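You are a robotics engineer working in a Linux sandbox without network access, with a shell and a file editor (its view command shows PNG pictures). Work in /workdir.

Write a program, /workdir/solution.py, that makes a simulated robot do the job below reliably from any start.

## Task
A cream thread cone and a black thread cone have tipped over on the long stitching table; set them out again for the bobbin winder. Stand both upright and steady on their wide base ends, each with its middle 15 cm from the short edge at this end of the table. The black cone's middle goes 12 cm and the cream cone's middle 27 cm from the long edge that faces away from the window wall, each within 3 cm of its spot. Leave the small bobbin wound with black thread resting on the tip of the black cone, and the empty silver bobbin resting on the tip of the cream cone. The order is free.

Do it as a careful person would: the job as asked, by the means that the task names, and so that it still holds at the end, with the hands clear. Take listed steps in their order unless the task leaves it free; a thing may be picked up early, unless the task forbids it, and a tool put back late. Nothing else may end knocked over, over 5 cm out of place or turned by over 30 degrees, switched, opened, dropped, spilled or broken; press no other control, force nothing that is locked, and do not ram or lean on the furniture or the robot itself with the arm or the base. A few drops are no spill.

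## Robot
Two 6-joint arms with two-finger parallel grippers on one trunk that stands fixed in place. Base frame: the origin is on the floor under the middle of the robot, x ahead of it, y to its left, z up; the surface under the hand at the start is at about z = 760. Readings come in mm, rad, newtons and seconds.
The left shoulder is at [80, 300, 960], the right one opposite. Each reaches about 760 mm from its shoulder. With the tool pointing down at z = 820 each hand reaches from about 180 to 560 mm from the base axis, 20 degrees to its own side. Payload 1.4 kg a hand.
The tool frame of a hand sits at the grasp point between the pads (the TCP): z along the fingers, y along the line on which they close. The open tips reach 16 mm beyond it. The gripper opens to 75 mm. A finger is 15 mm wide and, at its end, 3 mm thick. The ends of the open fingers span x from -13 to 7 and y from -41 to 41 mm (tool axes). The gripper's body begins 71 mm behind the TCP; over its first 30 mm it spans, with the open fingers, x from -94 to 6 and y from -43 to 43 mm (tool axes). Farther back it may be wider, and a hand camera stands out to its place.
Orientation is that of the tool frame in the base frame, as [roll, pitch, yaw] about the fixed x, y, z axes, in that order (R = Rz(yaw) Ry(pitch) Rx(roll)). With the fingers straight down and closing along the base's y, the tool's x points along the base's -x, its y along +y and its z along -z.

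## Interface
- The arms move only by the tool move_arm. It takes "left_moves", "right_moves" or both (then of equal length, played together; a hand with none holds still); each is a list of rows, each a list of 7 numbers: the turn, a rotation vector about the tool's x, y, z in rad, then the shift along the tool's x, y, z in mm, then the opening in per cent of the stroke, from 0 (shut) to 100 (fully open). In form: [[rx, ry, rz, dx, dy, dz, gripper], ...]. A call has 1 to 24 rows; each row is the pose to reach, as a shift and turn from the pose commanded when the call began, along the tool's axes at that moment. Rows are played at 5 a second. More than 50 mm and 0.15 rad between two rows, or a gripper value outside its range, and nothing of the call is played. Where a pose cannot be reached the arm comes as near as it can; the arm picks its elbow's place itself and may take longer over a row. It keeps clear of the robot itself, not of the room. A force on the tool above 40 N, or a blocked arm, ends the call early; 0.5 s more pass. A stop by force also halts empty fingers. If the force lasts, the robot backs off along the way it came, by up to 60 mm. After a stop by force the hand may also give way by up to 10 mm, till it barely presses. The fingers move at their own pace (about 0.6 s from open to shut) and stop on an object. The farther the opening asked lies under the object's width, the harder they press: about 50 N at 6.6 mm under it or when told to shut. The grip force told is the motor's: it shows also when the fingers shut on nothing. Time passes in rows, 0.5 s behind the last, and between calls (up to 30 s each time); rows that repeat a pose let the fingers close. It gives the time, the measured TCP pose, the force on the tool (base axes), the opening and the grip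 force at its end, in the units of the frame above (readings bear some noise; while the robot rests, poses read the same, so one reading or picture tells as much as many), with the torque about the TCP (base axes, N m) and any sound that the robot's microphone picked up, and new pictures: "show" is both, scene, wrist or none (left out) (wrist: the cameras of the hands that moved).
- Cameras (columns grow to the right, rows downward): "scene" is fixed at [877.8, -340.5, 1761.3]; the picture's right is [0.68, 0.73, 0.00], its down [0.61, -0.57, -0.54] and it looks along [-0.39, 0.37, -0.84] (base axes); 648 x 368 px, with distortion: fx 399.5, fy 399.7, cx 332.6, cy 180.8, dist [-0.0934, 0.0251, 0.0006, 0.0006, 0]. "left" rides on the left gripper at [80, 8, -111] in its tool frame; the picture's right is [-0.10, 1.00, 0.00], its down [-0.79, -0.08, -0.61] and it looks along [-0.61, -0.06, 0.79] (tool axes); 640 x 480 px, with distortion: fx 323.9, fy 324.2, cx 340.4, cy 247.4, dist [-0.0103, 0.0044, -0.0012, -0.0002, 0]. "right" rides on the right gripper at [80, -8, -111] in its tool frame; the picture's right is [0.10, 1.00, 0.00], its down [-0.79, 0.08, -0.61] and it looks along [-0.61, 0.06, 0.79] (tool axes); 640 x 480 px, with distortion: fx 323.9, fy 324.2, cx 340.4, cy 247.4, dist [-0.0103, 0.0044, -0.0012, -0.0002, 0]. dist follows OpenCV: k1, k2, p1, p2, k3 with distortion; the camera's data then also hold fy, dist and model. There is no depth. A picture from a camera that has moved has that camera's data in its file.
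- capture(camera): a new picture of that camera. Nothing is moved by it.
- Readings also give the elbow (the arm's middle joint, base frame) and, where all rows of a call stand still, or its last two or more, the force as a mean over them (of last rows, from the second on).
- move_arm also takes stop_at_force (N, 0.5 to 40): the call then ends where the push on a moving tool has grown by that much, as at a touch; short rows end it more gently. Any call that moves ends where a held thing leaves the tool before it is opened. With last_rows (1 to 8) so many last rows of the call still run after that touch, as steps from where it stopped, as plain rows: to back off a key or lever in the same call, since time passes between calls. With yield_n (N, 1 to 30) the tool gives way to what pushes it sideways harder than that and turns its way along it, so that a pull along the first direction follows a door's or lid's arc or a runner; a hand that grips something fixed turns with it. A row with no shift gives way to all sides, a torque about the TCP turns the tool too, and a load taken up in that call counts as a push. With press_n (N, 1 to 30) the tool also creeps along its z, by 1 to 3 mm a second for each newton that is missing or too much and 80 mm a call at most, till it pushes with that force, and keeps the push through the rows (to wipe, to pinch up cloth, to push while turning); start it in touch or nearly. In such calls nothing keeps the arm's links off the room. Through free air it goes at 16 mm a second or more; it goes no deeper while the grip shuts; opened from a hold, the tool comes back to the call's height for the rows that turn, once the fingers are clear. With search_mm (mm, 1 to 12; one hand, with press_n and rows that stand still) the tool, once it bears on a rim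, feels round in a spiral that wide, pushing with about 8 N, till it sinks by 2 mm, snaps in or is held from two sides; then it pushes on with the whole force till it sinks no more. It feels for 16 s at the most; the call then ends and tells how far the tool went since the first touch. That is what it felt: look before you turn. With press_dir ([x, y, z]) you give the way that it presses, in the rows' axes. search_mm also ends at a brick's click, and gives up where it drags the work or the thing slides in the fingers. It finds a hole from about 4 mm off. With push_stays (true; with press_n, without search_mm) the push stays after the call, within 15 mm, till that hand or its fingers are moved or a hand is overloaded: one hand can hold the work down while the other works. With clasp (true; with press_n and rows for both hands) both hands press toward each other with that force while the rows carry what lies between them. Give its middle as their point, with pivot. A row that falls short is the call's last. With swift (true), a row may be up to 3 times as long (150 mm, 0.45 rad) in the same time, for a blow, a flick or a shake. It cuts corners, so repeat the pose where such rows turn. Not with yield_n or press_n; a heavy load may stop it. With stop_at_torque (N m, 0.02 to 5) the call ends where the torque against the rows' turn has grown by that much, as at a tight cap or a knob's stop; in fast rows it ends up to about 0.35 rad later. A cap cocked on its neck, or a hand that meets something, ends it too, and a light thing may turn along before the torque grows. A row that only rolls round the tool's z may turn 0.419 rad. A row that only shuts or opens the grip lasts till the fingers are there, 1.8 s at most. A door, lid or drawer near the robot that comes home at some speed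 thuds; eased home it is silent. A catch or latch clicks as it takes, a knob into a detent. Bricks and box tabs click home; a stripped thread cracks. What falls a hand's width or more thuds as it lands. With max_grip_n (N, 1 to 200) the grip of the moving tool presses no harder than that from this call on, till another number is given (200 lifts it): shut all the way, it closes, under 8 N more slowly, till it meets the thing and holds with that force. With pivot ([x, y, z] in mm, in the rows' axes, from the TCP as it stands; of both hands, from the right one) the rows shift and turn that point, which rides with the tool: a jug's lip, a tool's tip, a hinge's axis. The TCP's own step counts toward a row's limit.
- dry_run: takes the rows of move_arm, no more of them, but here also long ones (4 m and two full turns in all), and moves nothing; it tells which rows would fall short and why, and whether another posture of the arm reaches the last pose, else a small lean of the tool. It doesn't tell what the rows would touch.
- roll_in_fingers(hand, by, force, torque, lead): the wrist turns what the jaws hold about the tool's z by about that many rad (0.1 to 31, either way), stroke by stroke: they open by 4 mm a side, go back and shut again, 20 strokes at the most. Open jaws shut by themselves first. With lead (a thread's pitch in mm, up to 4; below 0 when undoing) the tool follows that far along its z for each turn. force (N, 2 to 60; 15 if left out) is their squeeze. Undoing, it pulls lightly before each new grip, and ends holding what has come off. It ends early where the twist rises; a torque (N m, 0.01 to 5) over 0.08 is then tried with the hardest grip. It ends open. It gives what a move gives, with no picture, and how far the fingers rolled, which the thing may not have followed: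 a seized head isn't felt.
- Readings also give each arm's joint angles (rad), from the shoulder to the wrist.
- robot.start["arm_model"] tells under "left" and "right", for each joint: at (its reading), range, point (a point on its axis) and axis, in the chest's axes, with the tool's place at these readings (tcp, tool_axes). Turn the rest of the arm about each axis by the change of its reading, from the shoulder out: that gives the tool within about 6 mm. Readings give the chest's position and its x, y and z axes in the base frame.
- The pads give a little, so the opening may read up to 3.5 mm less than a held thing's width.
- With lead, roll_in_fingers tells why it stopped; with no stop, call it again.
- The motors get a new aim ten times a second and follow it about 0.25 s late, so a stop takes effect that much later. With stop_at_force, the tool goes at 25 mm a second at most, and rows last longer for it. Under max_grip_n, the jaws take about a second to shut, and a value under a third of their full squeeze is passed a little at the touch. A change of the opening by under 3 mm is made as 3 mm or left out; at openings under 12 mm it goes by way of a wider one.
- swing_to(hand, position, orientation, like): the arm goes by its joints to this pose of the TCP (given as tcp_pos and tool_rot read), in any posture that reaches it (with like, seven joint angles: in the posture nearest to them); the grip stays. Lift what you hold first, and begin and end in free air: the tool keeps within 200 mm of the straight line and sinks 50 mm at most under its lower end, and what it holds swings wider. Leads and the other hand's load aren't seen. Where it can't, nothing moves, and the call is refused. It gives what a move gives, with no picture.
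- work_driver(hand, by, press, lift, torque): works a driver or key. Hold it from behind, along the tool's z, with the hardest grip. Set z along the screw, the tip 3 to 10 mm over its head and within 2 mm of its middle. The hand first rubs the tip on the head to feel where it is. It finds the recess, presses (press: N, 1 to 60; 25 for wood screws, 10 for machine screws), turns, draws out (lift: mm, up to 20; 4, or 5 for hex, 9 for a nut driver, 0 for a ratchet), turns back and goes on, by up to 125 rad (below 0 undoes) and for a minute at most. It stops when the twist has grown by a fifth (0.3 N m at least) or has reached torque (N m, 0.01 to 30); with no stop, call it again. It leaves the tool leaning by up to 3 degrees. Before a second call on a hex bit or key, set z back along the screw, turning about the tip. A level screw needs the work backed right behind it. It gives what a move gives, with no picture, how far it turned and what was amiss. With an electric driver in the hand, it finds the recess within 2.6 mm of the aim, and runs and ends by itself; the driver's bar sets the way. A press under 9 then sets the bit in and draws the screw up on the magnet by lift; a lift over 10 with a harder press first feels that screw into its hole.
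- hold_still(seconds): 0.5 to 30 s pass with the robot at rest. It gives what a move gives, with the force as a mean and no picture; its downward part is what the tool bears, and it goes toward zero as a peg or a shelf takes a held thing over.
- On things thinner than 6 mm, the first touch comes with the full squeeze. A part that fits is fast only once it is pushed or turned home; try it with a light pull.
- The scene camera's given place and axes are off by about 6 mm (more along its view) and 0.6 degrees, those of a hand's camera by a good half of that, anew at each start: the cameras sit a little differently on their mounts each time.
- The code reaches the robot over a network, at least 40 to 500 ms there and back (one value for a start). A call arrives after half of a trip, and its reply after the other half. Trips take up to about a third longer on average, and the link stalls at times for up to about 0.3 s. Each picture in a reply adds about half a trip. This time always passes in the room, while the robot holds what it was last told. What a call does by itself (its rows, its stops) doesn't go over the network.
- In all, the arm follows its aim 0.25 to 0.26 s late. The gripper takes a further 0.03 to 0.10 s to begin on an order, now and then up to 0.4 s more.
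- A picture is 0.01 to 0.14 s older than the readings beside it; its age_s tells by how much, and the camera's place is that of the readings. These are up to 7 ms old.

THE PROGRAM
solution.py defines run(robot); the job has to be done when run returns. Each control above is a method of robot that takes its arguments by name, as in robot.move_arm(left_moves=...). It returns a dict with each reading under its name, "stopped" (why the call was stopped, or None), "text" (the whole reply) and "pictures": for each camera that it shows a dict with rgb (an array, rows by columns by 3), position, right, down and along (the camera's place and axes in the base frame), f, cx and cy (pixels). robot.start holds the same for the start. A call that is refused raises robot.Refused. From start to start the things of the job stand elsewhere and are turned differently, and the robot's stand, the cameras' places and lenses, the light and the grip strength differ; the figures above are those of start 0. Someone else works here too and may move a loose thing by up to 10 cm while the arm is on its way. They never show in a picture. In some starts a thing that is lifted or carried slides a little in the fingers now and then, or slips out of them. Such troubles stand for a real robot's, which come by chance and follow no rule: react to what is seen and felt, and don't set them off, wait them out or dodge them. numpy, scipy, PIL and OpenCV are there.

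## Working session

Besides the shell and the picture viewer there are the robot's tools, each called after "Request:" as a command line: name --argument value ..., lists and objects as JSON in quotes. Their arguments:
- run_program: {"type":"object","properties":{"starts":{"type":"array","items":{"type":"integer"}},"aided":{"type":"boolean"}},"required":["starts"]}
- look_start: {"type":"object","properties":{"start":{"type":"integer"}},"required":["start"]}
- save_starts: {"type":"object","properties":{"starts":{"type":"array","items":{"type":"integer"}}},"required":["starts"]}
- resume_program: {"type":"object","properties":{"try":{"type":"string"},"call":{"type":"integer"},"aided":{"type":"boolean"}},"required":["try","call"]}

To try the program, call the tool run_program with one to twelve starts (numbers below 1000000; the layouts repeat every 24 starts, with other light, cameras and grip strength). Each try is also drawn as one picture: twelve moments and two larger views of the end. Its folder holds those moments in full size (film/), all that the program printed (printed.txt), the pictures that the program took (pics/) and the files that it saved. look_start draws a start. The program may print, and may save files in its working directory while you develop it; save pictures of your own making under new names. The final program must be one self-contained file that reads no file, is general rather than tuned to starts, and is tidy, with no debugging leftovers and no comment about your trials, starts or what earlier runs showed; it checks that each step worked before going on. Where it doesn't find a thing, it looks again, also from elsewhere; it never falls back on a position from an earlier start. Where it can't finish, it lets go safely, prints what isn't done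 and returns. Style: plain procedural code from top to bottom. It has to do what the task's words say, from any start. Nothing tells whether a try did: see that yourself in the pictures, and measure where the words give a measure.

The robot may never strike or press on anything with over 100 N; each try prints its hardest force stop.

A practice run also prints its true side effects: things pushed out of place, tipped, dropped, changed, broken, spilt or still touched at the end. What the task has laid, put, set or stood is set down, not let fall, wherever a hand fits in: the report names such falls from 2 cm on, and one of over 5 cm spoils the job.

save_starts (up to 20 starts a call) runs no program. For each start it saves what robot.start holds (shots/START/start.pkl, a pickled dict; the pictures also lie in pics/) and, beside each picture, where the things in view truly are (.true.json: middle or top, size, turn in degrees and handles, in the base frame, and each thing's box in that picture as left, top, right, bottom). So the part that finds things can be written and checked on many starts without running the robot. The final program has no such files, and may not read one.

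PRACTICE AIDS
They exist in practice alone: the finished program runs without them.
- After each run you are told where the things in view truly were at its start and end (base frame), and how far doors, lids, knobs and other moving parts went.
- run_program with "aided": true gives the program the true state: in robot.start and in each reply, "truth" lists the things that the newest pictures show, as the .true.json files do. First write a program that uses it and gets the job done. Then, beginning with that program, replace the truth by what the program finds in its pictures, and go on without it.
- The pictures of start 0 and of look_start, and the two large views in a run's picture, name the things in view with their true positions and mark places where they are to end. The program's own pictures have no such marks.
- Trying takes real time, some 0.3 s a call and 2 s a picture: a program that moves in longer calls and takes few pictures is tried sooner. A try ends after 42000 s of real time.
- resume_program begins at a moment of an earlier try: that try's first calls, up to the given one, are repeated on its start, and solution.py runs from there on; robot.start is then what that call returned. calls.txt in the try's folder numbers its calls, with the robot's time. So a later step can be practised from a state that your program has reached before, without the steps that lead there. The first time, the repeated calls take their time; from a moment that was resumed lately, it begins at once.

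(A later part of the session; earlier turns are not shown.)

```bash
cd /workdir/dev; sed -n 420,500p p4_job.py; cat p1_motion.py
```

```text
        place, reached = place_over_tip(job, hand, height), read_pose(job, hand)[0]
        if level_distance(place, reached) < allowed and abs(reached[2] - height) < allowed:
            let_go(job, hand)
            return check_bobbin(job, name, hand)
        rise(job, hand, 8.0)
        glide(job, hand, place + 6.0 * UP, axes, within=2.0)
        glide(job, hand, place - 1.0 * UP, axes, pace=7.0)
    raise Setback(f"the {TITLES[name]} does not come onto the middle of the tip")


def review(job):
    """See that all that was done still holds."""
    for name, cone in CONE_OF.items():
        if name in job.done and cone in job.done:
            check_bobbin(job, name)
        elif cone in job.done:
            check_cone(job, cone)
    for name in SPOTS:
        if name in job.done:
            check_spot(job, name, 25.0)


def next_thing(job):
    """The cones come first, and a bobbin only when its cone stands; None when nothing more can be done."""
    waiting = [name for name in TITLES if name not in job.done and job.attempts[name] < MOST_ATTEMPTS
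               and (name in SPOTS or CONE_OF[name] in job.done)]
    return min(waiting, key=lambda name: (name not in SPOTS, job.attempts[name], name not in job.things), default=None)


def attend_to(job, name):
    if name not in job.things and not hunt(job, name):
        job.attempts[name] = MOST_ATTEMPTS
        raise Setback(f"the {TITLES[name]} is nowhere to be seen")
    try:
        (set_cone if name in SPOTS else set_bobbin)(job, name)
    finally:
        job.attempts[name] += 1


def try_to(job, step, *arguments):
    try:
        step(job, *arguments)
    except (Setback, job.robot.Refused) as trouble:
        print(f"Setback: {trouble}.")
        recover(job)
        return False
    return True


def run(robot):
    job = SimpleNamespace(
        robot=robot, reply=robot.start, aim={}, rest={}, opening=dict.fromkeys(SIDE, STROKE), load=dict.fromkeys(SIDE),
        held=None, mount_errors={hand: [] for hand in SIDE}, scene_shift=np.zeros(3), corner=None, table_axes=None,
        rail=np.zeros((0, 4)), clutter={}, things={}, last_seen={}, misses={}, done=set(),
        attempts=dict.fromkeys(TITLES, 0))
    for hand in SIDE:
        job.aim[hand] = read_pose(job, hand)
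        job.rest[hand] = np.array([250.0, job.aim[hand][0][1], 940.0])
    try_to(job, find_table)
    if job.corner is None:
        print("Not done: the table is not to be seen, so nothing was moved.")
        return
    try_to(job, survey)
    for _ in range(4):
        while (name := next_thing(job)) is not None:
            try_to(job, attend_to, name)
        if try_to(job, review):
            break
    try_to(job, park_both)
    for name, title in TITLES.items():
        if name not in job.done:
            print(f"Not done: the {title} is not in its place.")

# ---------------------------------------------------------------- geometry of the arms

def unit(v):
    return v / np.maximum(np.linalg.norm(v, axis=-1, keepdims=True), 1e-9)


def level_distance(a, b):
    return np.linalg.norm((a - b)[..., :2], axis=-1)


def turn(axis, angle):
    """The rotation about the x, y or z axis."""
    i, j = {"x": (1, 2), "y": (2, 0), "z": (0, 1)}[axis]
    matrix = np.eye(3)
    matrix[i, i] = matrix[j, j] = np.cos(angle)
    matrix[j, i] = np.sin(angle)
    matrix[i, j] = -matrix[j, i]
    return matrix


def tool_axes(heading, lean):
    """Fingers down, their tips leaning towards the heading; the jaws close along a level line."""
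    return turn("z", heading) @ turn("y", np.pi - lean)


def heading_of(axes):
    return np.arctan2(-axes[0, 1], axes[1, 1])


def lean_of(axes):
    return np.arccos(np.clip(-axes[2, 2], -1.0, 1.0))


def arm_foot(hand):
    return np.array([60.0, 300.0 * SIDE[hand], 960.0])


def bearing(hand, place):
    return np.arctan2(place[1] - arm_foot(hand)[1], place[0] - arm_foot(hand)[0])


def arm_points(hand, q):
    """Shoulder, elbow, end of the forearm, wrist motor and TCP, and the tool's axes, at these joint angles."""
    swing = turn("z", q[0])
    pitch = swing @ turn("y", q[1] + q[2] + q[3])
    axes = pitch @ turn("x", q[4]) @ turn("z", q[5])
    shoulder = arm_foot(hand) + swing @ [20.0, 0.0, 0.0]
    elbow = shoulder + swing @ turn("y", q[1]) @ [0.0, 0.0, 264.0]
    forearm = elbow + swing @ turn("y", q[1] + q[2]) @ [-60.0, 0.0, 245.0]
    wrist = forearm + pitch @ [0.0, 0.0, 74.0]
    return shoulder, elbow, forearm, wrist + pitch @ [-55.0, 0.0, 0.0], wrist + axes @ [44.0, 0.0, 166.3], axes


def pose_at(hand, q):
    return arm_points(hand, q)[-2:]


def joints_for(hand, place, axes):
    """Joint angles for a pose of the tool; a pose that is too far gives the stretched arm."""
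    wrist = place - axes @ [44.0, 0.0, 166.3] - arm_foot(hand)
    swing = np.arctan2(wrist[1], wrist[0])
    rest = turn("z", -swing) @ axes
    pitch = np.arctan2(rest[0, 2], rest[2, 2]) % (2 * np.pi)
    out = np.hypot(wrist[0], wrist[1]) - 20.0 - 74.0 * np.sin(pitch)
    up = wrist[2] - 74.0 * np.cos(pitch)
    upper, fore = 264.0, np.hypot(60.0, 245.0)
    bend = np.arccos(np.clip((out ** 2 + up ** 2 - upper ** 2 - fore ** 2) / (2 * upper * fore), -1, 1))
    shoulder = np.arctan2(out, up) - np.arctan2(fore * np.sin(bend), upper + fore * np.cos(bend))
    elbow = bend + np.arctan2(60.0, 245.0)
    return np.array([swing, shoulder, elbow, pitch - shoulder - elbow,
                     -np.arcsin(np.clip(rest[1, 2], -1, 1)), np.arctan2(rest[1, 0], rest[1, 1])])


def in_range(q, spare=0.0):
    return bool(np.all(q >= JOINT_LOW + spare) and np.all(q <= JOINT_HIGH - spare))


def drawn_in(hand, place, axes, elbow):
    """This place, or one a little nearer to the arm's foot where the elbow would be stretched beyond this angle."""
    inward = unit((arm_foot(hand) - place + axes @ [44.0, 0.0, 166.3]) * [1, 1, 0])
    for shift in np.arange(15.0):
        if joints_for(hand, place + shift * inward, axes)[2] >= elbow:
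            break
    return place + shift * inward


# ---------------------------------------------------------------- clearance; every body is a set of balls (x, y, z, r)

FINGER_BALLS = np.array([(4, 1.5, 13, 3), (-6, 1.5, 13, 3), (1, 3, -4, 6), (-14, 3, -4, 6), (-4, 8, -27, 11),
                         (-28, 8, -29, 11), (-9, 14, -54, 16), (-44, 14, -58, 16), (-78, 14, -64, 16)])
HAND_BALLS = np.array([(-20, 22, -86, 27), (-20, -22, -86, 27), (-68, 22, -86, 27), (-68, -22, -86, 27),
                       (-44, 0, -125, 34), (-44, 0, -166, 36), (10, 0, -111, 12), (45, 0, -111, 14),
                       (84, 0, -114, 23)])
CROSSBAR_BALLS = np.array([(122, y, 830, 55) for y in range(-420, 421, 35)])


def balls(centres, radius):
    centres = np.atleast_2d(centres)
    return np.column_stack([centres, np.broadcast_to(radius, len(centres))])


def thing_balls(thing):
    if thing.shape is CONE:
        return balls(thing.centre + np.outer([-50, -25, 5, 32, 53], thing.axis), [34, 30, 27, 24, 13])
    return balls(thing.centre - 6.0 * thing.axis, 14.0)


def hand_balls(place, axes, opening):
    finger = FINGER_BALLS + [0, opening / 2, 0, 0]
    parts = np.vstack([finger, finger * [1, -1, 1, 1], HAND_BALLS])
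    return balls(place + parts[:, :3] @ axes.T, parts[:, 3])


def arm_balls(hand, q, opening):
    shoulder, elbow, forearm, motor, place, axes = arm_points(hand, q)
    links = np.vstack([np.linspace(shoulder, elbow, 6), np.linspace(elbow, forearm, 8)[1:], motor])
    return np.vstack([hand_balls(place, axes, opening), balls(links, 42.0)])


def gap(some, others):
    if len(others) == 0:
        return np.inf
    return (cdist(some[:, :3], others[:, :3]) - some[:, 3:] - others[:, 3]).min()


def placed(thing, place, axes):
    """A thing given in the tool's frame, as it lies in the base frame."""
    return Thing(shape=thing.shape, centre=place + axes @ thing.centre, axis=axes @ thing.axis)


def in_tool(thing, place, axes):
    return placed(thing, -axes.T @ place, axes.T)


def lowest(thing):
    slope = np.hypot(thing.axis[0], thing.axis[1])
    return thing.centre[2] + np.min(thing.shape[:, 0] * thing.axis[2] - thing.shape[:, 1] * slope)


def on_table(job, along, across, height=0.0):
    return job.corner + np.stack(np.broadcast_arrays(along, across, height), -1) @ job.table_axes


def table_margin(job, places):
    """How far inside the table's edges these places lie."""
    along, across, _ = np.moveaxis((places - job.corner) @ job.table_axes.T, -1, 0)
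    return np.minimum(along, np.minimum(across, TABLE_WIDTH - across))


def spot(job, name):
    """Where the middle of this cone is to stand."""
    return on_table(job, *SPOTS[name], CONE[-1, 0])


def stands(thing):
    return thing.axis[2] > 0.9


def seat_on(cone):
    """Where the middle of a bobbin is when it rests on this cone's tip."""
    return cone.centre + (CONE[-1, 0] + 5.8) * cone.axis


def is_crowned(job, name):
    """Whether this is a cone that bears its bobbin, which then has no note of its own."""
    return name in map(CONE_OF.get, job.done)


def obstacles(job, hand, but=()):
    """All that this arm has to keep off: the trunk, the other arm at its rest, the clutter and the job's things."""
    other = OTHER_HAND[hand]
    things = {name: thing for name, thing in job.things.items() if name not in but}
    return np.vstack([CROSSBAR_BALLS, arm_balls(other, joints_for(other, *rest_pose(job, other)), STROKE),
                      *job.clutter.values(), *map(thing_balls, things.values()),
                      *(balls(seat_on(things[name]), 14.0) for name in things if is_crowned(job, name))])


def clearance(job, hand, q, opening, around, load=None):
    """The least distance of the arm and its load from the table, the rail, its own upper arm and the balls around."""
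    body = arm_balls(hand, q, opening)
    fingers = 2 * len(FINGER_BALLS)
    gripper, links = np.split(body, [fingers + len(HAND_BALLS)])
    if load is not None:
        gripper = np.vstack([gripper, thing_balls(placed(load, *pose_at(hand, q)))])
    return min(np.min(body[fingers:, 2] - body[fingers:, 3]) - TABLE_Z, gap(np.vstack([gripper, links]), around),
               gap(gripper, job.rail), 1.8 * (gap(links, job.rail) - ELBOW_BERTH), gap(gripper, links[:6]) - 15.0)


def room_at(job, hand, places, axes, opening, around, load=None):
    """The least clearance with the tool at these places; -inf where the arm does not reach."""
    postures = [joints_for(hand, place, axes) for place in places]
    if not all(in_range(q, 0.04) for q in postures):
        return -np.inf
    return min(clearance(job, hand, q, opening, around, load) for q in postures)


def effort(job, hand, place, axes):
    """A cost for going to a pose from the present one, and for stretching the arm."""
    q = joints_for(hand, place, axes)
    return 0.3 * np.abs(q - joints_for(hand, *job.aim[hand])).max() + 5.0 * max(LOOSE_ELBOW - q[2], 0.0)


# ---------------------------------------------------------------- moving

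def read_pose(job, hand):
    return (np.array(job.reply[hand + "_tcp_pos"]),
            Rotation.from_euler("xyz", job.reply[hand + "_tool_rot"]).as_matrix())


def take_new_aim(job, hand):
    """After a call that ended early the commanded pose is unknown: command the present one afresh."""
    place, axes = read_pose(job, hand)
    job.aim[hand] = (place, axes)
    try:
        job.reply = job.robot.swing_to(hand=hand, position=place.tolist(), orientation=job.reply[hand + "_tool_rot"],
                                       like=job.reply[hand + "_joint angles"])
    except job.robot.Refused:
        job.reply = job.robot.hold_still(seconds=0.5)


def eased(rows):
    """These rows and three more, so that the soft arm starts and stops gently."""
    count = len(rows) + 3
    speeds = np.minimum(np.minimum(np.arange(count), np.arange(count)[::-1]) + 1, 4)
    at = np.cumsum(speeds) / speeds.sum() * len(rows)
    return np.column_stack([np.interp(at, np.arange(len(rows) + 1), np.r_[0.0, column]) for column in rows.T])


def follow(job, hand, poses, pace=30.0, **options):
    """Move the tool through these poses, by at most pace mm a row."""
    steps = [job.aim[hand]]
    for place, axes in poses:
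        start, start_axes = steps[-1]
        spin = Rotation.from_matrix(start_axes.T @ axes).as_rotvec()
        count = int(max(np.linalg.norm(place - start) / pace, np.linalg.norm(spin) / 0.13)) + 1
        steps += [(start + (place - start) * share, start_axes @ Rotation.from_rotvec(spin * share).as_matrix())
                  for share in np.arange(1, count + 1) / count]
    for numbers in np.array_split(np.arange(1, len(steps)), (len(steps) + 19) // 21):
        (start, start_axes), part = job.aim[hand], [steps[number] for number in numbers]
        rows = np.array([np.r_[Rotation.from_matrix(start_axes.T @ axes).as_rotvec(), start_axes.T @ (place - start)]
                         for place, axes in part])
        rows = [[*row, 100.0 * job.opening[hand] / STROKE] for row in (eased(rows) if len(rows) > 2 else rows).tolist()]
        job.reply = job.robot.move_arm(**{hand + "_moves": rows}, **options)
        job.aim[hand] = part[-1]
        if job.reply["stopped"] or "out of reach" in job.reply["text"]:
            reason = job.reply["stopped"] or "out of reach"
            take_new_aim(job, hand)
            raise Setback(f"the {hand} arm stopped: {reason}")
        if "leant on" in job.reply["text"]:
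            job.rail = job.rail + [0, 0, 0, 2.0]
            raise Setback(f"the {hand} arm touches something")


def against_friction(hand, q_from, q_to, lead=JOINT_FRICTION):
    """The command that brings the sticky joints from one posture right up to another."""
    return pose_at(hand, q_to + lead * np.clip((q_to - q_from) / 0.003, -1, 1))


def glide(job, hand, place, axes, pace=12.0, within=None):
    """A straight move; with `within` it is corrected till the reading is that near."""
    place = drawn_in(hand, place, axes, JOINT_LOW[2] + 0.05)
    goal = joints_for(hand, place, axes)
    if not in_range(goal, -0.035):
        raise Setback(f"the {hand} arm does not reach")
    q = joints_for(hand, *read_pose(job, hand))
    follow(job, hand, [against_friction(hand, q, goal)], pace)
    for _ in range(4):
        if within is None or np.linalg.norm(read_pose(job, hand)[0] - place) < within:
            break
        q = joints_for(hand, *read_pose(job, hand))
        strain = (joints_for(hand, *job.aim[hand]) - q) * np.sign(goal - q)
        lead = np.clip(strain, 0.4 * JOINT_FRICTION, 2.0 * JOINT_FRICTION)
        follow(job, hand, [against_friction(hand, q, goal, lead)], pace)


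def height_over_table(job, hand, q):
    place, axes = pose_at(hand, q)
    body = hand_balls(place, axes, job.opening[hand])
    low = np.min(body[:, 2] - body[:, 3])
    if job.load[hand] is not None:
        low = min(low, lowest(placed(job.load[hand], place, axes)))
    return low - TABLE_Z


def route(job, hand, place, axes):
    """Postures up to this pose that keep clear, no higher over the table than is needed; else None."""
    def room(q):
        return clearance(job, hand, q, job.opening[hand], around, job.load[hand])

    def at_height(q, height):
        for _ in range(3):
            radius = np.linalg.norm((pose_at(hand, q)[0] - arm_foot(hand))[:2])
            q = q - np.array([0, 1, 0, 0, 0, 0]) * (height - height_over_table(job, hand, q)) / radius
        return q

    def between(a, b):
        length = np.linalg.norm(pose_at(hand, a)[0] - pose_at(hand, b)[0])
        return list(np.linspace(a, b, int(max(length / 24.0, np.abs(a - b).max() / 0.11)) + 2)[1:])

    start = np.clip(joints_for(hand, *job.aim[hand]), JOINT_LOW - 0.04, JOINT_HIGH + 0.04)
    goal, around = joints_for(hand, place, axes), obstacles(job, hand)
    wanted = min(22.0, room(start) - 2.0, room(goal) - 2.0)
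    ends = [height_over_table(job, hand, q) for q in (start, goal)]
    folded = np.clip((start + goal) / 2 + [0, -0.4, 0.4, 0, 0, 0], JOINT_LOW, JOINT_HIGH)
    rolled_first, rolled_last = np.r_[start[:5], goal[5]], np.r_[goal[:5], start[5]]
    tried = []
    for via in ((start + goal) / 2, folded, rolled_first, rolled_last):
        line = [start] + between(start, via) + between(via, goal)
        for level in (0.0, 45.0, 85.0, 120.0, 160.0, 200.0):
            heights = np.maximum(np.linspace(*ends, len(line)), level)
            middle = [at_height(q, height) for q, height in zip(line, heights)]
            path = between(start, middle[0])[:-1] + middle + between(middle[-1], goal)
            least = min(room(q) if in_range(q, -0.05) else -np.inf for q in path)
            if least >= wanted:
                return path
            tried.append((least, path))
    least, path = max(tried, key=lambda entry: entry[0])
    return path if least > min(wanted, 6.0) - 2.0 else None


def go_along(job, hand, path):
    last = against_friction(hand, path[max(len(path) - 4, 0)], path[-1])
    follow(job, hand, [pose_at(hand, q) for q in path[:-1]] + [last], pace=40.0)


def travel(job, hand, place, axes):
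    """Bring the tool to a pose in free air, round or over what is in the way."""
    path = route(job, hand, place, axes)
    if path is None:
        raise Setback(f"there is no clear way for the {hand} arm")
    go_along(job, hand, path)


def set_fingers(job, hand, opening, **options):
    job.opening[hand] = opening
    follow(job, hand, [job.aim[hand]] * 2, **options)


def relax(job, hand):
    """Command the pose that the tool has, so that it neither presses nor springs when it lets go."""
    follow(job, hand, [read_pose(job, hand)])


def touch_down(job, hand, place, axes):
    """Lower the tool to a pose and on in small steps, till the soft arm stays behind because it touches."""
    height = np.inf
    for depth in (3.0, 9.0, 15.0, 21.0, 27.0):
        glide(job, hand, place - depth * UP, axes, pace=7.0)
        before, height = height, read_pose(job, hand)[0][2]
        if height > max(before - 2.0, place[2] - depth + 5.0):
            return
    raise Setback("nothing was there to bear on")


def rise(job, hand, height):
    """Go up, as far towards this height as the arm reaches."""
    place, axes = read_pose(job, hand)
    elbow = min(joints_for(hand, place, axes)[2], LOOSE_ELBOW)
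    for step in np.arange(height, 0.0, -5.0):
        above = drawn_in(hand, place + step * UP, axes, elbow)
        if in_range(joints_for(hand, above, axes), -0.03):
            break
    glide(job, hand, above, axes)


def rest_pose(job, hand):
    """Drawn back out of the scene camera's view of the table."""
    return job.rest[hand], tool_axes(bearing(hand, job.rest[hand]), 0.0)


def park(job, hand, shift=np.zeros(3)):
    place, axes = rest_pose(job, hand)
    if np.linalg.norm(job.aim[hand][0] - place - shift) > 20.0:
        travel(job, hand, place + shift, axes)


def park_both(job):
    for hand in SIDE:
        park(job, hand)


def make_way(job, hand):
    """One arm works at a time."""
    park(job, OTHER_HAND[hand])
```

```bash
cd /workdir/dev; cat p2_vision.py
```

```text
# ---------------------------------------------------------------- pictures

FINGER_CORNERS = np.array([(7, 0, 16), (7, 3, 16), (-9, 0, 16), (-17, 0, 0), (7, 0, -71), (7, 30, -52), (7, 30, -71),
                           (-94, 0, -66), (-94, 30, -66)])
BODY_CORNERS = np.array([(x, y, z) for x in (7, -94) for y in (-48, 48) for z in (-62, -101)])
FINGER_END = np.array([(6, 0.5, 16), (6, 3.2, 16), (6, 7.6, -10), (-4.2, 0.5, 16), (-20.3, 0, 0)])
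EDGE_NORMALS = np.float32([(np.cos(angle), np.sin(angle)) for angle in np.arange(12) * np.pi / 12])


def project(view, points):
    """Pixel columns and rows of points; those behind the camera land far outside the picture."""
    seen = (points - view.position) @ view.axes.T
    depth = np.maximum(seen[..., 2], 1e-3)
    x, y = np.clip(seen[..., 0] / depth, -3, 3), np.clip(seen[..., 1] / depth, -3, 3)
    k1, k2, p1, p2, k3 = view.dist
    r2 = np.minimum(x * x + y * y, 2.0)
    radial = 1 + r2 * (k1 + r2 * (k2 + r2 * k3))
    bent = np.stack([x * radial + 2 * p1 * x * y + p2 * (r2 + 2 * x * x),
                     y * radial + 2 * p2 * x * y + p1 * (r2 + 2 * y * y)], -1)
    return view.middle + view.focal * bent


def pixels_per_mm(view, points):
    return view.focal[0] / np.maximum((points - view.position) @ view.axes[2], 1.0)


def in_picture(view, pixels, border=2):
    return np.all((pixels >= border) & (pixels < np.array(view.rgb.shape[1::-1]) - 1 - border), axis=-1)


def sample(image, pixels):
    """Values of an image between its pixels."""
    if image.ndim == 3:
        return np.stack([sample(image[..., k], pixels) for k in range(image.shape[2])], -1)
    return ndimage.map_coordinates(image, [pixels[..., 1], pixels[..., 0]], output=float, order=1, mode="nearest")


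def cover(view, bodies):
    """Mark the parts of a picture that these balls hide."""
    for ball in bodies:
        sight = ball[:3] - view.position
        if sight @ view.axes[2] > ball[3]:
            across = unit(np.cross(sight, view.axes[1]))
            angles = np.linspace(0, 2 * np.pi, 16, endpoint=False)[:, None]
            rim = ball[:3] + ball[3] * (np.cos(angles) * across + np.sin(angles) * np.cross(unit(sight), across))
            cv2.fillConvexPoly(view.hidden, np.round(project(view, rim)).astype(np.int32), 1)


def sharp_edges(rgb):
    """The gradient at sharp edges, in units of the picture's grain; soft shadows are left out."""
    def gradient(sigma):
        smooth = cv2.GaussianBlur(rgb.astype(np.float32), (0, 0), sigma)
        return np.stack([cv2.Scharr(smooth, -1, 1, 0), cv2.Scharr(smooth, -1, 0, 1)], -1) / 32.0

    def brightness_and_tint(g):
        return np.stack([g.mean(2), (g[:, :, 1] - g[:, :, 2]) / 2, (g[:, :, 1] - g[:, :, 0]) / 2], 2)

    fine, coarse = brightness_and_tint(gradient(0.8)), brightness_and_tint(gradient(2.6))
    size = np.linalg.norm(fine, axis=-1) + 1e-6
    sharp = np.clip(size - np.sum(fine * coarse, -1) / size, 0, size)
    bright = rgb.mean(2) > 0.6 * np.percentile(rgb, 90)
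    grain = 0.6 + 1.5 * np.median(size[bright], axis=0)
    edges = fine * (sharp / size / grain)[..., None]
    best = np.argmax(sharp / grain, axis=2)[..., None, None]
    return np.take_along_axis(edges, best, 2)[:, :, 0]


def glare_in(rgb):
    """Where a picture is burnt out, so that it shows no edges."""
    grey = cv2.GaussianBlur(rgb.mean(2), (0, 0), 1.0)
    return cv2.erode((grey > 0.975 * np.percentile(grey, 99.5)).astype(np.uint8), np.ones((3, 3), np.uint8))


def make_view(picture):
    rgb = np.asarray(picture["rgb"])
    return SimpleNamespace(
        rgb=rgb, edges=sharp_edges(rgb), glare=glare_in(rgb), hidden=np.zeros(rgb.shape[:2], np.uint8), hand=None,
        position=np.array(picture["position"], float), dist=picture.get("dist", np.zeros(5)),
        axes=np.array([picture["right"], picture["down"], picture["along"]], float),
        focal=np.array([picture["f"], picture.get("fy", picture["f"])]),
        middle=np.array([picture["cx"], picture["cy"]]))


def mount_error(view, place, axes, opening):
    """How far a hand's camera sits from its given place, as the fingertips in its picture tell; else None."""
    grey = view.rgb.mean(2).astype(np.float32)
    slopes, misses = [], []
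    for side in (1, -1):
        corners = place + ((FINGER_END + [0, opening / 2, 0]) * [1, side, 1]) @ axes.T
        pixels = project(view, corners)
        left, top = np.round(pixels[0]).astype(int) - [16, 8]
        wedge = np.full((256, 256), 255, np.uint8)
        cv2.fillConvexPoly(wedge, cv2.convexHull(((pixels - [left, top] + 0.5) * 8).astype(np.int32)), 0)
        wedge = cv2.resize(wedge.astype(np.float32), (32, 32), interpolation=cv2.INTER_AREA)
        likeness = cv2.matchTemplate(grey[top - 30:top + 62, left - 30:left + 62],
                                     cv2.GaussianBlur(wedge, (0, 0), 0.7), cv2.TM_CCOEFF_NORMED)
        _, best, _, where = cv2.minMaxLoc(cv2.resize(likeness, None, fx=5, fy=5, interpolation=cv2.INTER_CUBIC))
        if best < 0.9:
            return None
        slopes.append((project(view, corners[0] - axes.T) - pixels[0]).T)
        misses.append((np.array(where) - 2) / 5 - 30)
    error, residue = np.linalg.lstsq(np.vstack(slopes), np.hstack(misses), rcond=None)[:2]
    return error if residue[0] < 5.0 else None


def steady_picture(job, camera):
    """A picture that is like the one before it; a hand may sway for a while without its readings showing it."""
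    before = None
    for count in range(8):
        picture = job.robot.capture(camera=camera)["pictures"][camera]
        small = cv2.resize(np.asarray(picture["rgb"], np.float32).mean(2), (160, 120), interpolation=cv2.INTER_AREA)
        if camera == "scene" or count and np.percentile(np.abs(small / small.mean() - before), 99) < 0.25:
            break
        if count:
            job.reply = job.robot.hold_still(seconds=0.5)
        before = small / small.mean()
    return picture


def look(job, camera):
    """A new picture, in which what the robot and the rail hide is marked."""
    view = make_view(steady_picture(job, camera))
    if camera == "scene":
        view.position = view.position + job.scene_shift
        cover(view, job.rail - [0, 0, 0, 8])
    for hand in SIDE:
        place, axes = read_pose(job, hand)
        opening = job.reply[hand + "_opening"]
        if hand == camera:
            error = mount_error(view, place, axes, opening) if job.load[hand] is None else None
            job.mount_errors[hand] += [] if error is None else [error]
            view.position = view.position + axes @ np.median(job.mount_errors[hand] or [np.zeros(3)], axis=0)
            view.hand = place
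            finger = FINGER_CORNERS + [0, opening / 2, 0]
            for corners in (finger, finger * [1, -1, 1], BODY_CORNERS):
                pixels = np.round(project(view, place + corners @ axes.T)).astype(np.int32)
                cv2.fillConvexPoly(view.hidden, cv2.convexHull(pixels), 1)
        else:
            cover(view, arm_balls(hand, joints_for(hand, place, axes), opening))
    view.hidden = cv2.dilate(view.hidden, np.ones((5, 5), np.uint8))
    return view


# ---------------------------------------------------------------- fitting round things to the edges in a picture

def outline(view, thing):
    """Points on the visible rims and sides of a round thing, and the direction of the edge at each."""
    heights, radii = thing.shape.T
    spacing = radii.max() / 6.5
    sight = view.position - thing.centre
    towards = unit(sight - (sight @ thing.axis) * thing.axis)
    frame = np.array([towards, np.cross(thing.axis, towards), thing.axis])
    eye = frame @ sight
    face_out, face_up = np.r_[0, np.diff(heights), 0], np.r_[-1, -np.diff(radii), 1]
    points, tangents = [], []
    for k, (height, radius) in enumerate(thing.shape):
        angles = np.linspace(0, 2 * np.pi, int(2 * np.pi * np.sqrt(radius * radii.max()) / spacing), endpoint=False)
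        facing = [face_out[j] * (eye[0] * np.cos(angles) - radius) + face_up[j] * (eye[2] - height) > 0
                  for j in (k, k + 1)]
        convex = face_out[k] * face_up[k + 1] > face_up[k] * face_out[k + 1]
        angles = angles[facing[0] | facing[1] if convex else facing[0] & facing[1]]
        points.append(np.column_stack([radius * np.cos(angles), radius * np.sin(angles), 0 * angles + height]))
        tangents.append(np.column_stack([-np.sin(angles), np.cos(angles), 0 * angles]))
        if face_out[k + 1] > 2 * spacing:
            graze = (radius - face_up[k + 1] * (eye[2] - height) / face_out[k + 1]) / max(eye[0], 1e-6)
            for side in (-1, 1) if abs(graze) < 1 else ():
                ends = np.column_stack([np.outer(radii[k:k + 2], [graze, side * np.sqrt(1 - graze ** 2)]),
                                        heights[k:k + 2]])
                line = np.linspace(*ends, int(1.5 * face_out[k + 1] / spacing) + 2)[1:-1]
                points.append(line)
                tangents.append(np.tile(unit(ends[1] - ends[0]), (len(line), 1)))
    points, tangents = np.vstack(points), np.vstack(tangents)
    cuts = np.linspace(heights[0], heights[-1], 20)[1:-1]
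    cut_heights, cut_radii = np.r_[heights, cuts], np.r_[radii, np.interp(cuts, heights, radii)]
    rays = eye - points
    share = (cut_heights - points[:, 2:]) / (rays[:, 2:] + 1e-9)
    off_axis = np.hypot(points[:, :1] + share * rays[:, :1], points[:, 1:2] + share * rays[:, 1:2])
    free = ~np.any((share > 1e-6) & (share < 1) & (off_axis < cut_radii - 0.15), axis=1)
    return thing.centre + points[free] @ frame, tangents[free] @ frame


def outline_in_picture(view, thing):
    """The points of an outline, their pixels, the normals there and the share of the outline's length at each."""
    points, tangents = outline(view, thing)
    pixels = project(view, points)
    along = project(view, points + 0.2 * tangents) - pixels
    lengths = np.linalg.norm(along, axis=1) / pixels_per_mm(view, points)
    return points, pixels, unit(along)[:, ::-1] * [1, -1], lengths / (lengths.sum() + 1e-9)


def edge_match(edges, normals):
    """From 0 to 1: how clearly there is an edge across these normals."""
    power = edges[..., 0] ** 2 + edges[..., 1] ** 2 + 1e-6
    aligned = (edges[..., 0] * normals[..., 0] + edges[..., 1] * normals[..., 1]) ** 2 / power
    return power / (1 + power) * (aligned ** 2) ** 2


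def refine(view, start, guess, loose):
    """Shift and tilt a thing till its outline lies on the picture's edges, and score the match.

    loose tells how far it may be from the guess: shifts along and turns about x, y and z.
    """
    change = np.r_[start.centre - guess.centre, np.cross(guess.axis, start.axis)]
    thing = start
    first_reach = np.clip(0.13 * guess.shape[:, 1].max() * pixels_per_mm(view, guess.centre), 2.0, 8.0)
    for reach in np.geomspace(first_reach, 1.3, 7):
        points, pixels, normals, shares = outline_in_picture(view, thing)
        shown = in_picture(view, pixels) & (sample(view.hidden, pixels) == 0)
        if shown.sum() < 12:
            return Thing(shape=guess.shape, centre=guess.centre, axis=guess.axis, score=0.0, merit=-1.0)
        points, pixels, normals, shares = points[shown], pixels[shown], normals[shown], shares[shown]
        offsets = np.arange(-np.ceil(2 * reach), np.ceil(2 * reach) + 1)
        edges = sample(view.edges, pixels[:, None] + offsets[:, None] * normals[:, None])
        across = np.abs(np.sum(edges * normals[:, None], -1))
        before, peak, after = across[:, :-2], across[:, 1:-1], across[:, 2:]
        places = offsets[1:-1] + 0.5 * (after - before) / np.maximum(2 * peak - before - after, 1e-6)
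        match = edge_match(edges, normals[:, None])[:, 1:-1] * (peak >= before) * (peak > after)
        match *= np.exp(-0.5 * (places / reach) ** 2)
        best = np.arange(len(points)), match.argmax(1)
        miss, weight = np.where(match[best] > 0, places[best], 0.0), match[best]
        moves = np.array([np.broadcast_to(e, points.shape) for e in np.eye(3)]
                         + [np.cross(e, points - thing.centre) for e in np.eye(3)])
        slopes = 1e3 * np.sum((project(view, points + 1e-3 * moves) - pixels) * normals, -1).T
        stiffness = 3.0 / np.square(loose)
        change = change + np.linalg.solve(slopes.T @ (weight[:, None] * slopes) + np.diag(stiffness),
                                          slopes.T @ (weight * miss) - stiffness * change)
        thing = Thing(shape=guess.shape, centre=guess.centre + change[:3],
                      axis=Rotation.from_rotvec(change[3:]).apply(guess.axis))
    telling = shares * (1.0 - 0.7 * sample(view.glare, pixels) * (1.0 - weight))
    facing = np.square(normals @ EDGE_NORMALS.T) * telling[:, None]
    on_average, at_worst = weight @ telling / telling.sum(), np.min(weight @ facing / (facing.sum(0) + 1e-6))
    thing.score = (on_average + at_worst) / 2 * min(shares.sum() / 0.75, 1.0)
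    thing.merit = thing.score - 0.01 * np.sum(np.square(change / loose))
    return thing


def fit(view, guess, loose):
    """Refine from the guess, then again from jolted copies of the best fit, which escape a false hold."""
    best = refine(view, guess, guess, loose)
    size = guess.shape[:, 1].max()
    for count, jolt in enumerate(np.random.default_rng(0).normal(size=(12, 7))):
        if count >= 2 and best.score < 0.18:
            break
        sight = unit(best.centre - view.position)
        centre = best.centre + 0.07 * size * jolt[:3] + sight * jolt[3] * min(loose[2], 12.0)
        axis = Rotation.from_rotvec(jolt[4:] * np.minimum(loose[3:], 0.05)).apply(unit(best.axis + 0.3 * guess.axis))
        again = refine(view, Thing(shape=guess.shape, centre=centre, axis=axis), guess, loose)
        best = max(best, again, key=lambda thing: thing.merit)
    return best


def edge_maps(view, reach):
    """For each direction, how near each pixel is to such an edge; the picture gets a blank frame."""
    disc = cv2.getStructuringElement(cv2.MORPH_ELLIPSE, (2 * reach + 1, 2 * reach + 1))
    maps = [edge_match(view.edges, normal) * (view.hidden == 0) for normal in EDGE_NORMALS]
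    maps = np.array([cv2.GaussianBlur(cv2.dilate(m, disc), (0, 0), 0.6 * reach) for m in maps])
    return np.pad(maps - 0.8 * maps.mean(0), ((0, 0), (1, 1), (1, 1)))


def search(view, shape, centres, axes, step, count, loose=None):
    """The best fits of a shape among all these centres (step mm apart) and axes, the best first."""
    plain = (np.linalg.norm(view.edges, axis=-1) < 1.5) | (view.hidden > 0)
    to_edge = sample(cv2.distanceTransform(plain.astype(np.uint8), cv2.DIST_L2, 3), project(view, centres))
    centres = centres[in_picture(view, project(view, centres), -30)
                      & ((centres - view.position) @ view.axes[2] > 70.0)
                      & (to_edge < 1.2 * shape[:, 1].max() * pixels_per_mm(view, centres))]
    if len(centres) == 0:
        return []
    cell = max(40.0, 0.17 * np.linalg.norm(centres - view.position, axis=1).min())
    _, cell_of = np.unique(np.floor(centres / cell), axis=0, return_inverse=True)
    maps, scores, best_axes = {}, np.full(len(centres), -1.0), np.zeros((len(centres), 3))
    for index in range(cell_of.max() + 1):
        members = np.flatnonzero(cell_of.ravel() == index)
        middle = centres[members].mean(0)
        reach = int(np.clip(round(0.55 * step * pixels_per_mm(view, middle)), 1, 5))
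        if reach not in maps:
            maps[reach] = edge_maps(view, reach)
        shifts = project(view, centres[members]) - project(view, middle)
        for axis in axes:
            _, pixels, normals, shares = outline_in_picture(view, Thing(shape=shape, centre=middle, axis=axis))
            bins = np.abs(normals @ EDGE_NORMALS.T).argmax(1)
            columns = np.clip(pixels[:, 0] + shifts[:, :1] + 1.5, 0, view.rgb.shape[1] + 1).astype(int)
            rows = np.clip(pixels[:, 1] + shifts[:, 1:] + 1.5, 0, view.rgb.shape[0] + 1).astype(int)
            score = maps[reach][bins, rows, columns] @ shares
            better = score > scores[members]
            scores[members[better]], best_axes[members[better]] = score[better], axis
    found = []
    while len(found) < count and scores.max() > 0.05:
        best = scores.argmax()
        guess = Thing(shape=shape, centre=centres[best], axis=best_axes[best])
        found.append(fit(view, guess, looseness(view, guess.centre) if loose is None else loose))
        scores[np.linalg.norm(centres - centres[best], axis=1) < 0.6 * shape[:, 1].max()] = -1.0
    return sorted(found, key=lambda thing: -thing.merit)


def looseness(view, centre):
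    """How far a thing that rests at a known height may seem shifted and turned; a hand's camera is less sure."""
    if view.hand is None:
        return np.array([15.0, 15.0, 1.5, 0.015, 0.015, 0.2])
    return np.array([15.0, 15.0, 4.0 + 0.03 * np.linalg.norm(centre - view.hand), 0.05, 0.05, 0.2])


def grid_round(centre, radius, step, plane=np.eye(3)[:2]):
    line = np.arange(-(radius // step), radius // step + 1) * step
    shifts = np.array(list(product(line, line)))
    return centre + shifts[np.linalg.norm(shifts, axis=1) <= radius] @ plane


def onto_plane(view, point, origin, normal):
    """The place on this plane that a picture shows at the same pixel as this point."""
    ray = point - view.position
    return view.position + ray * ((origin - view.position) @ normal) / (ray @ normal)


def lying_axis(heading):
    """The axis of a lying cone whose base lies towards the heading, as seen from its tip."""
    return turn("z", heading) @ turn("y", -LYING_TILT) @ UP
```

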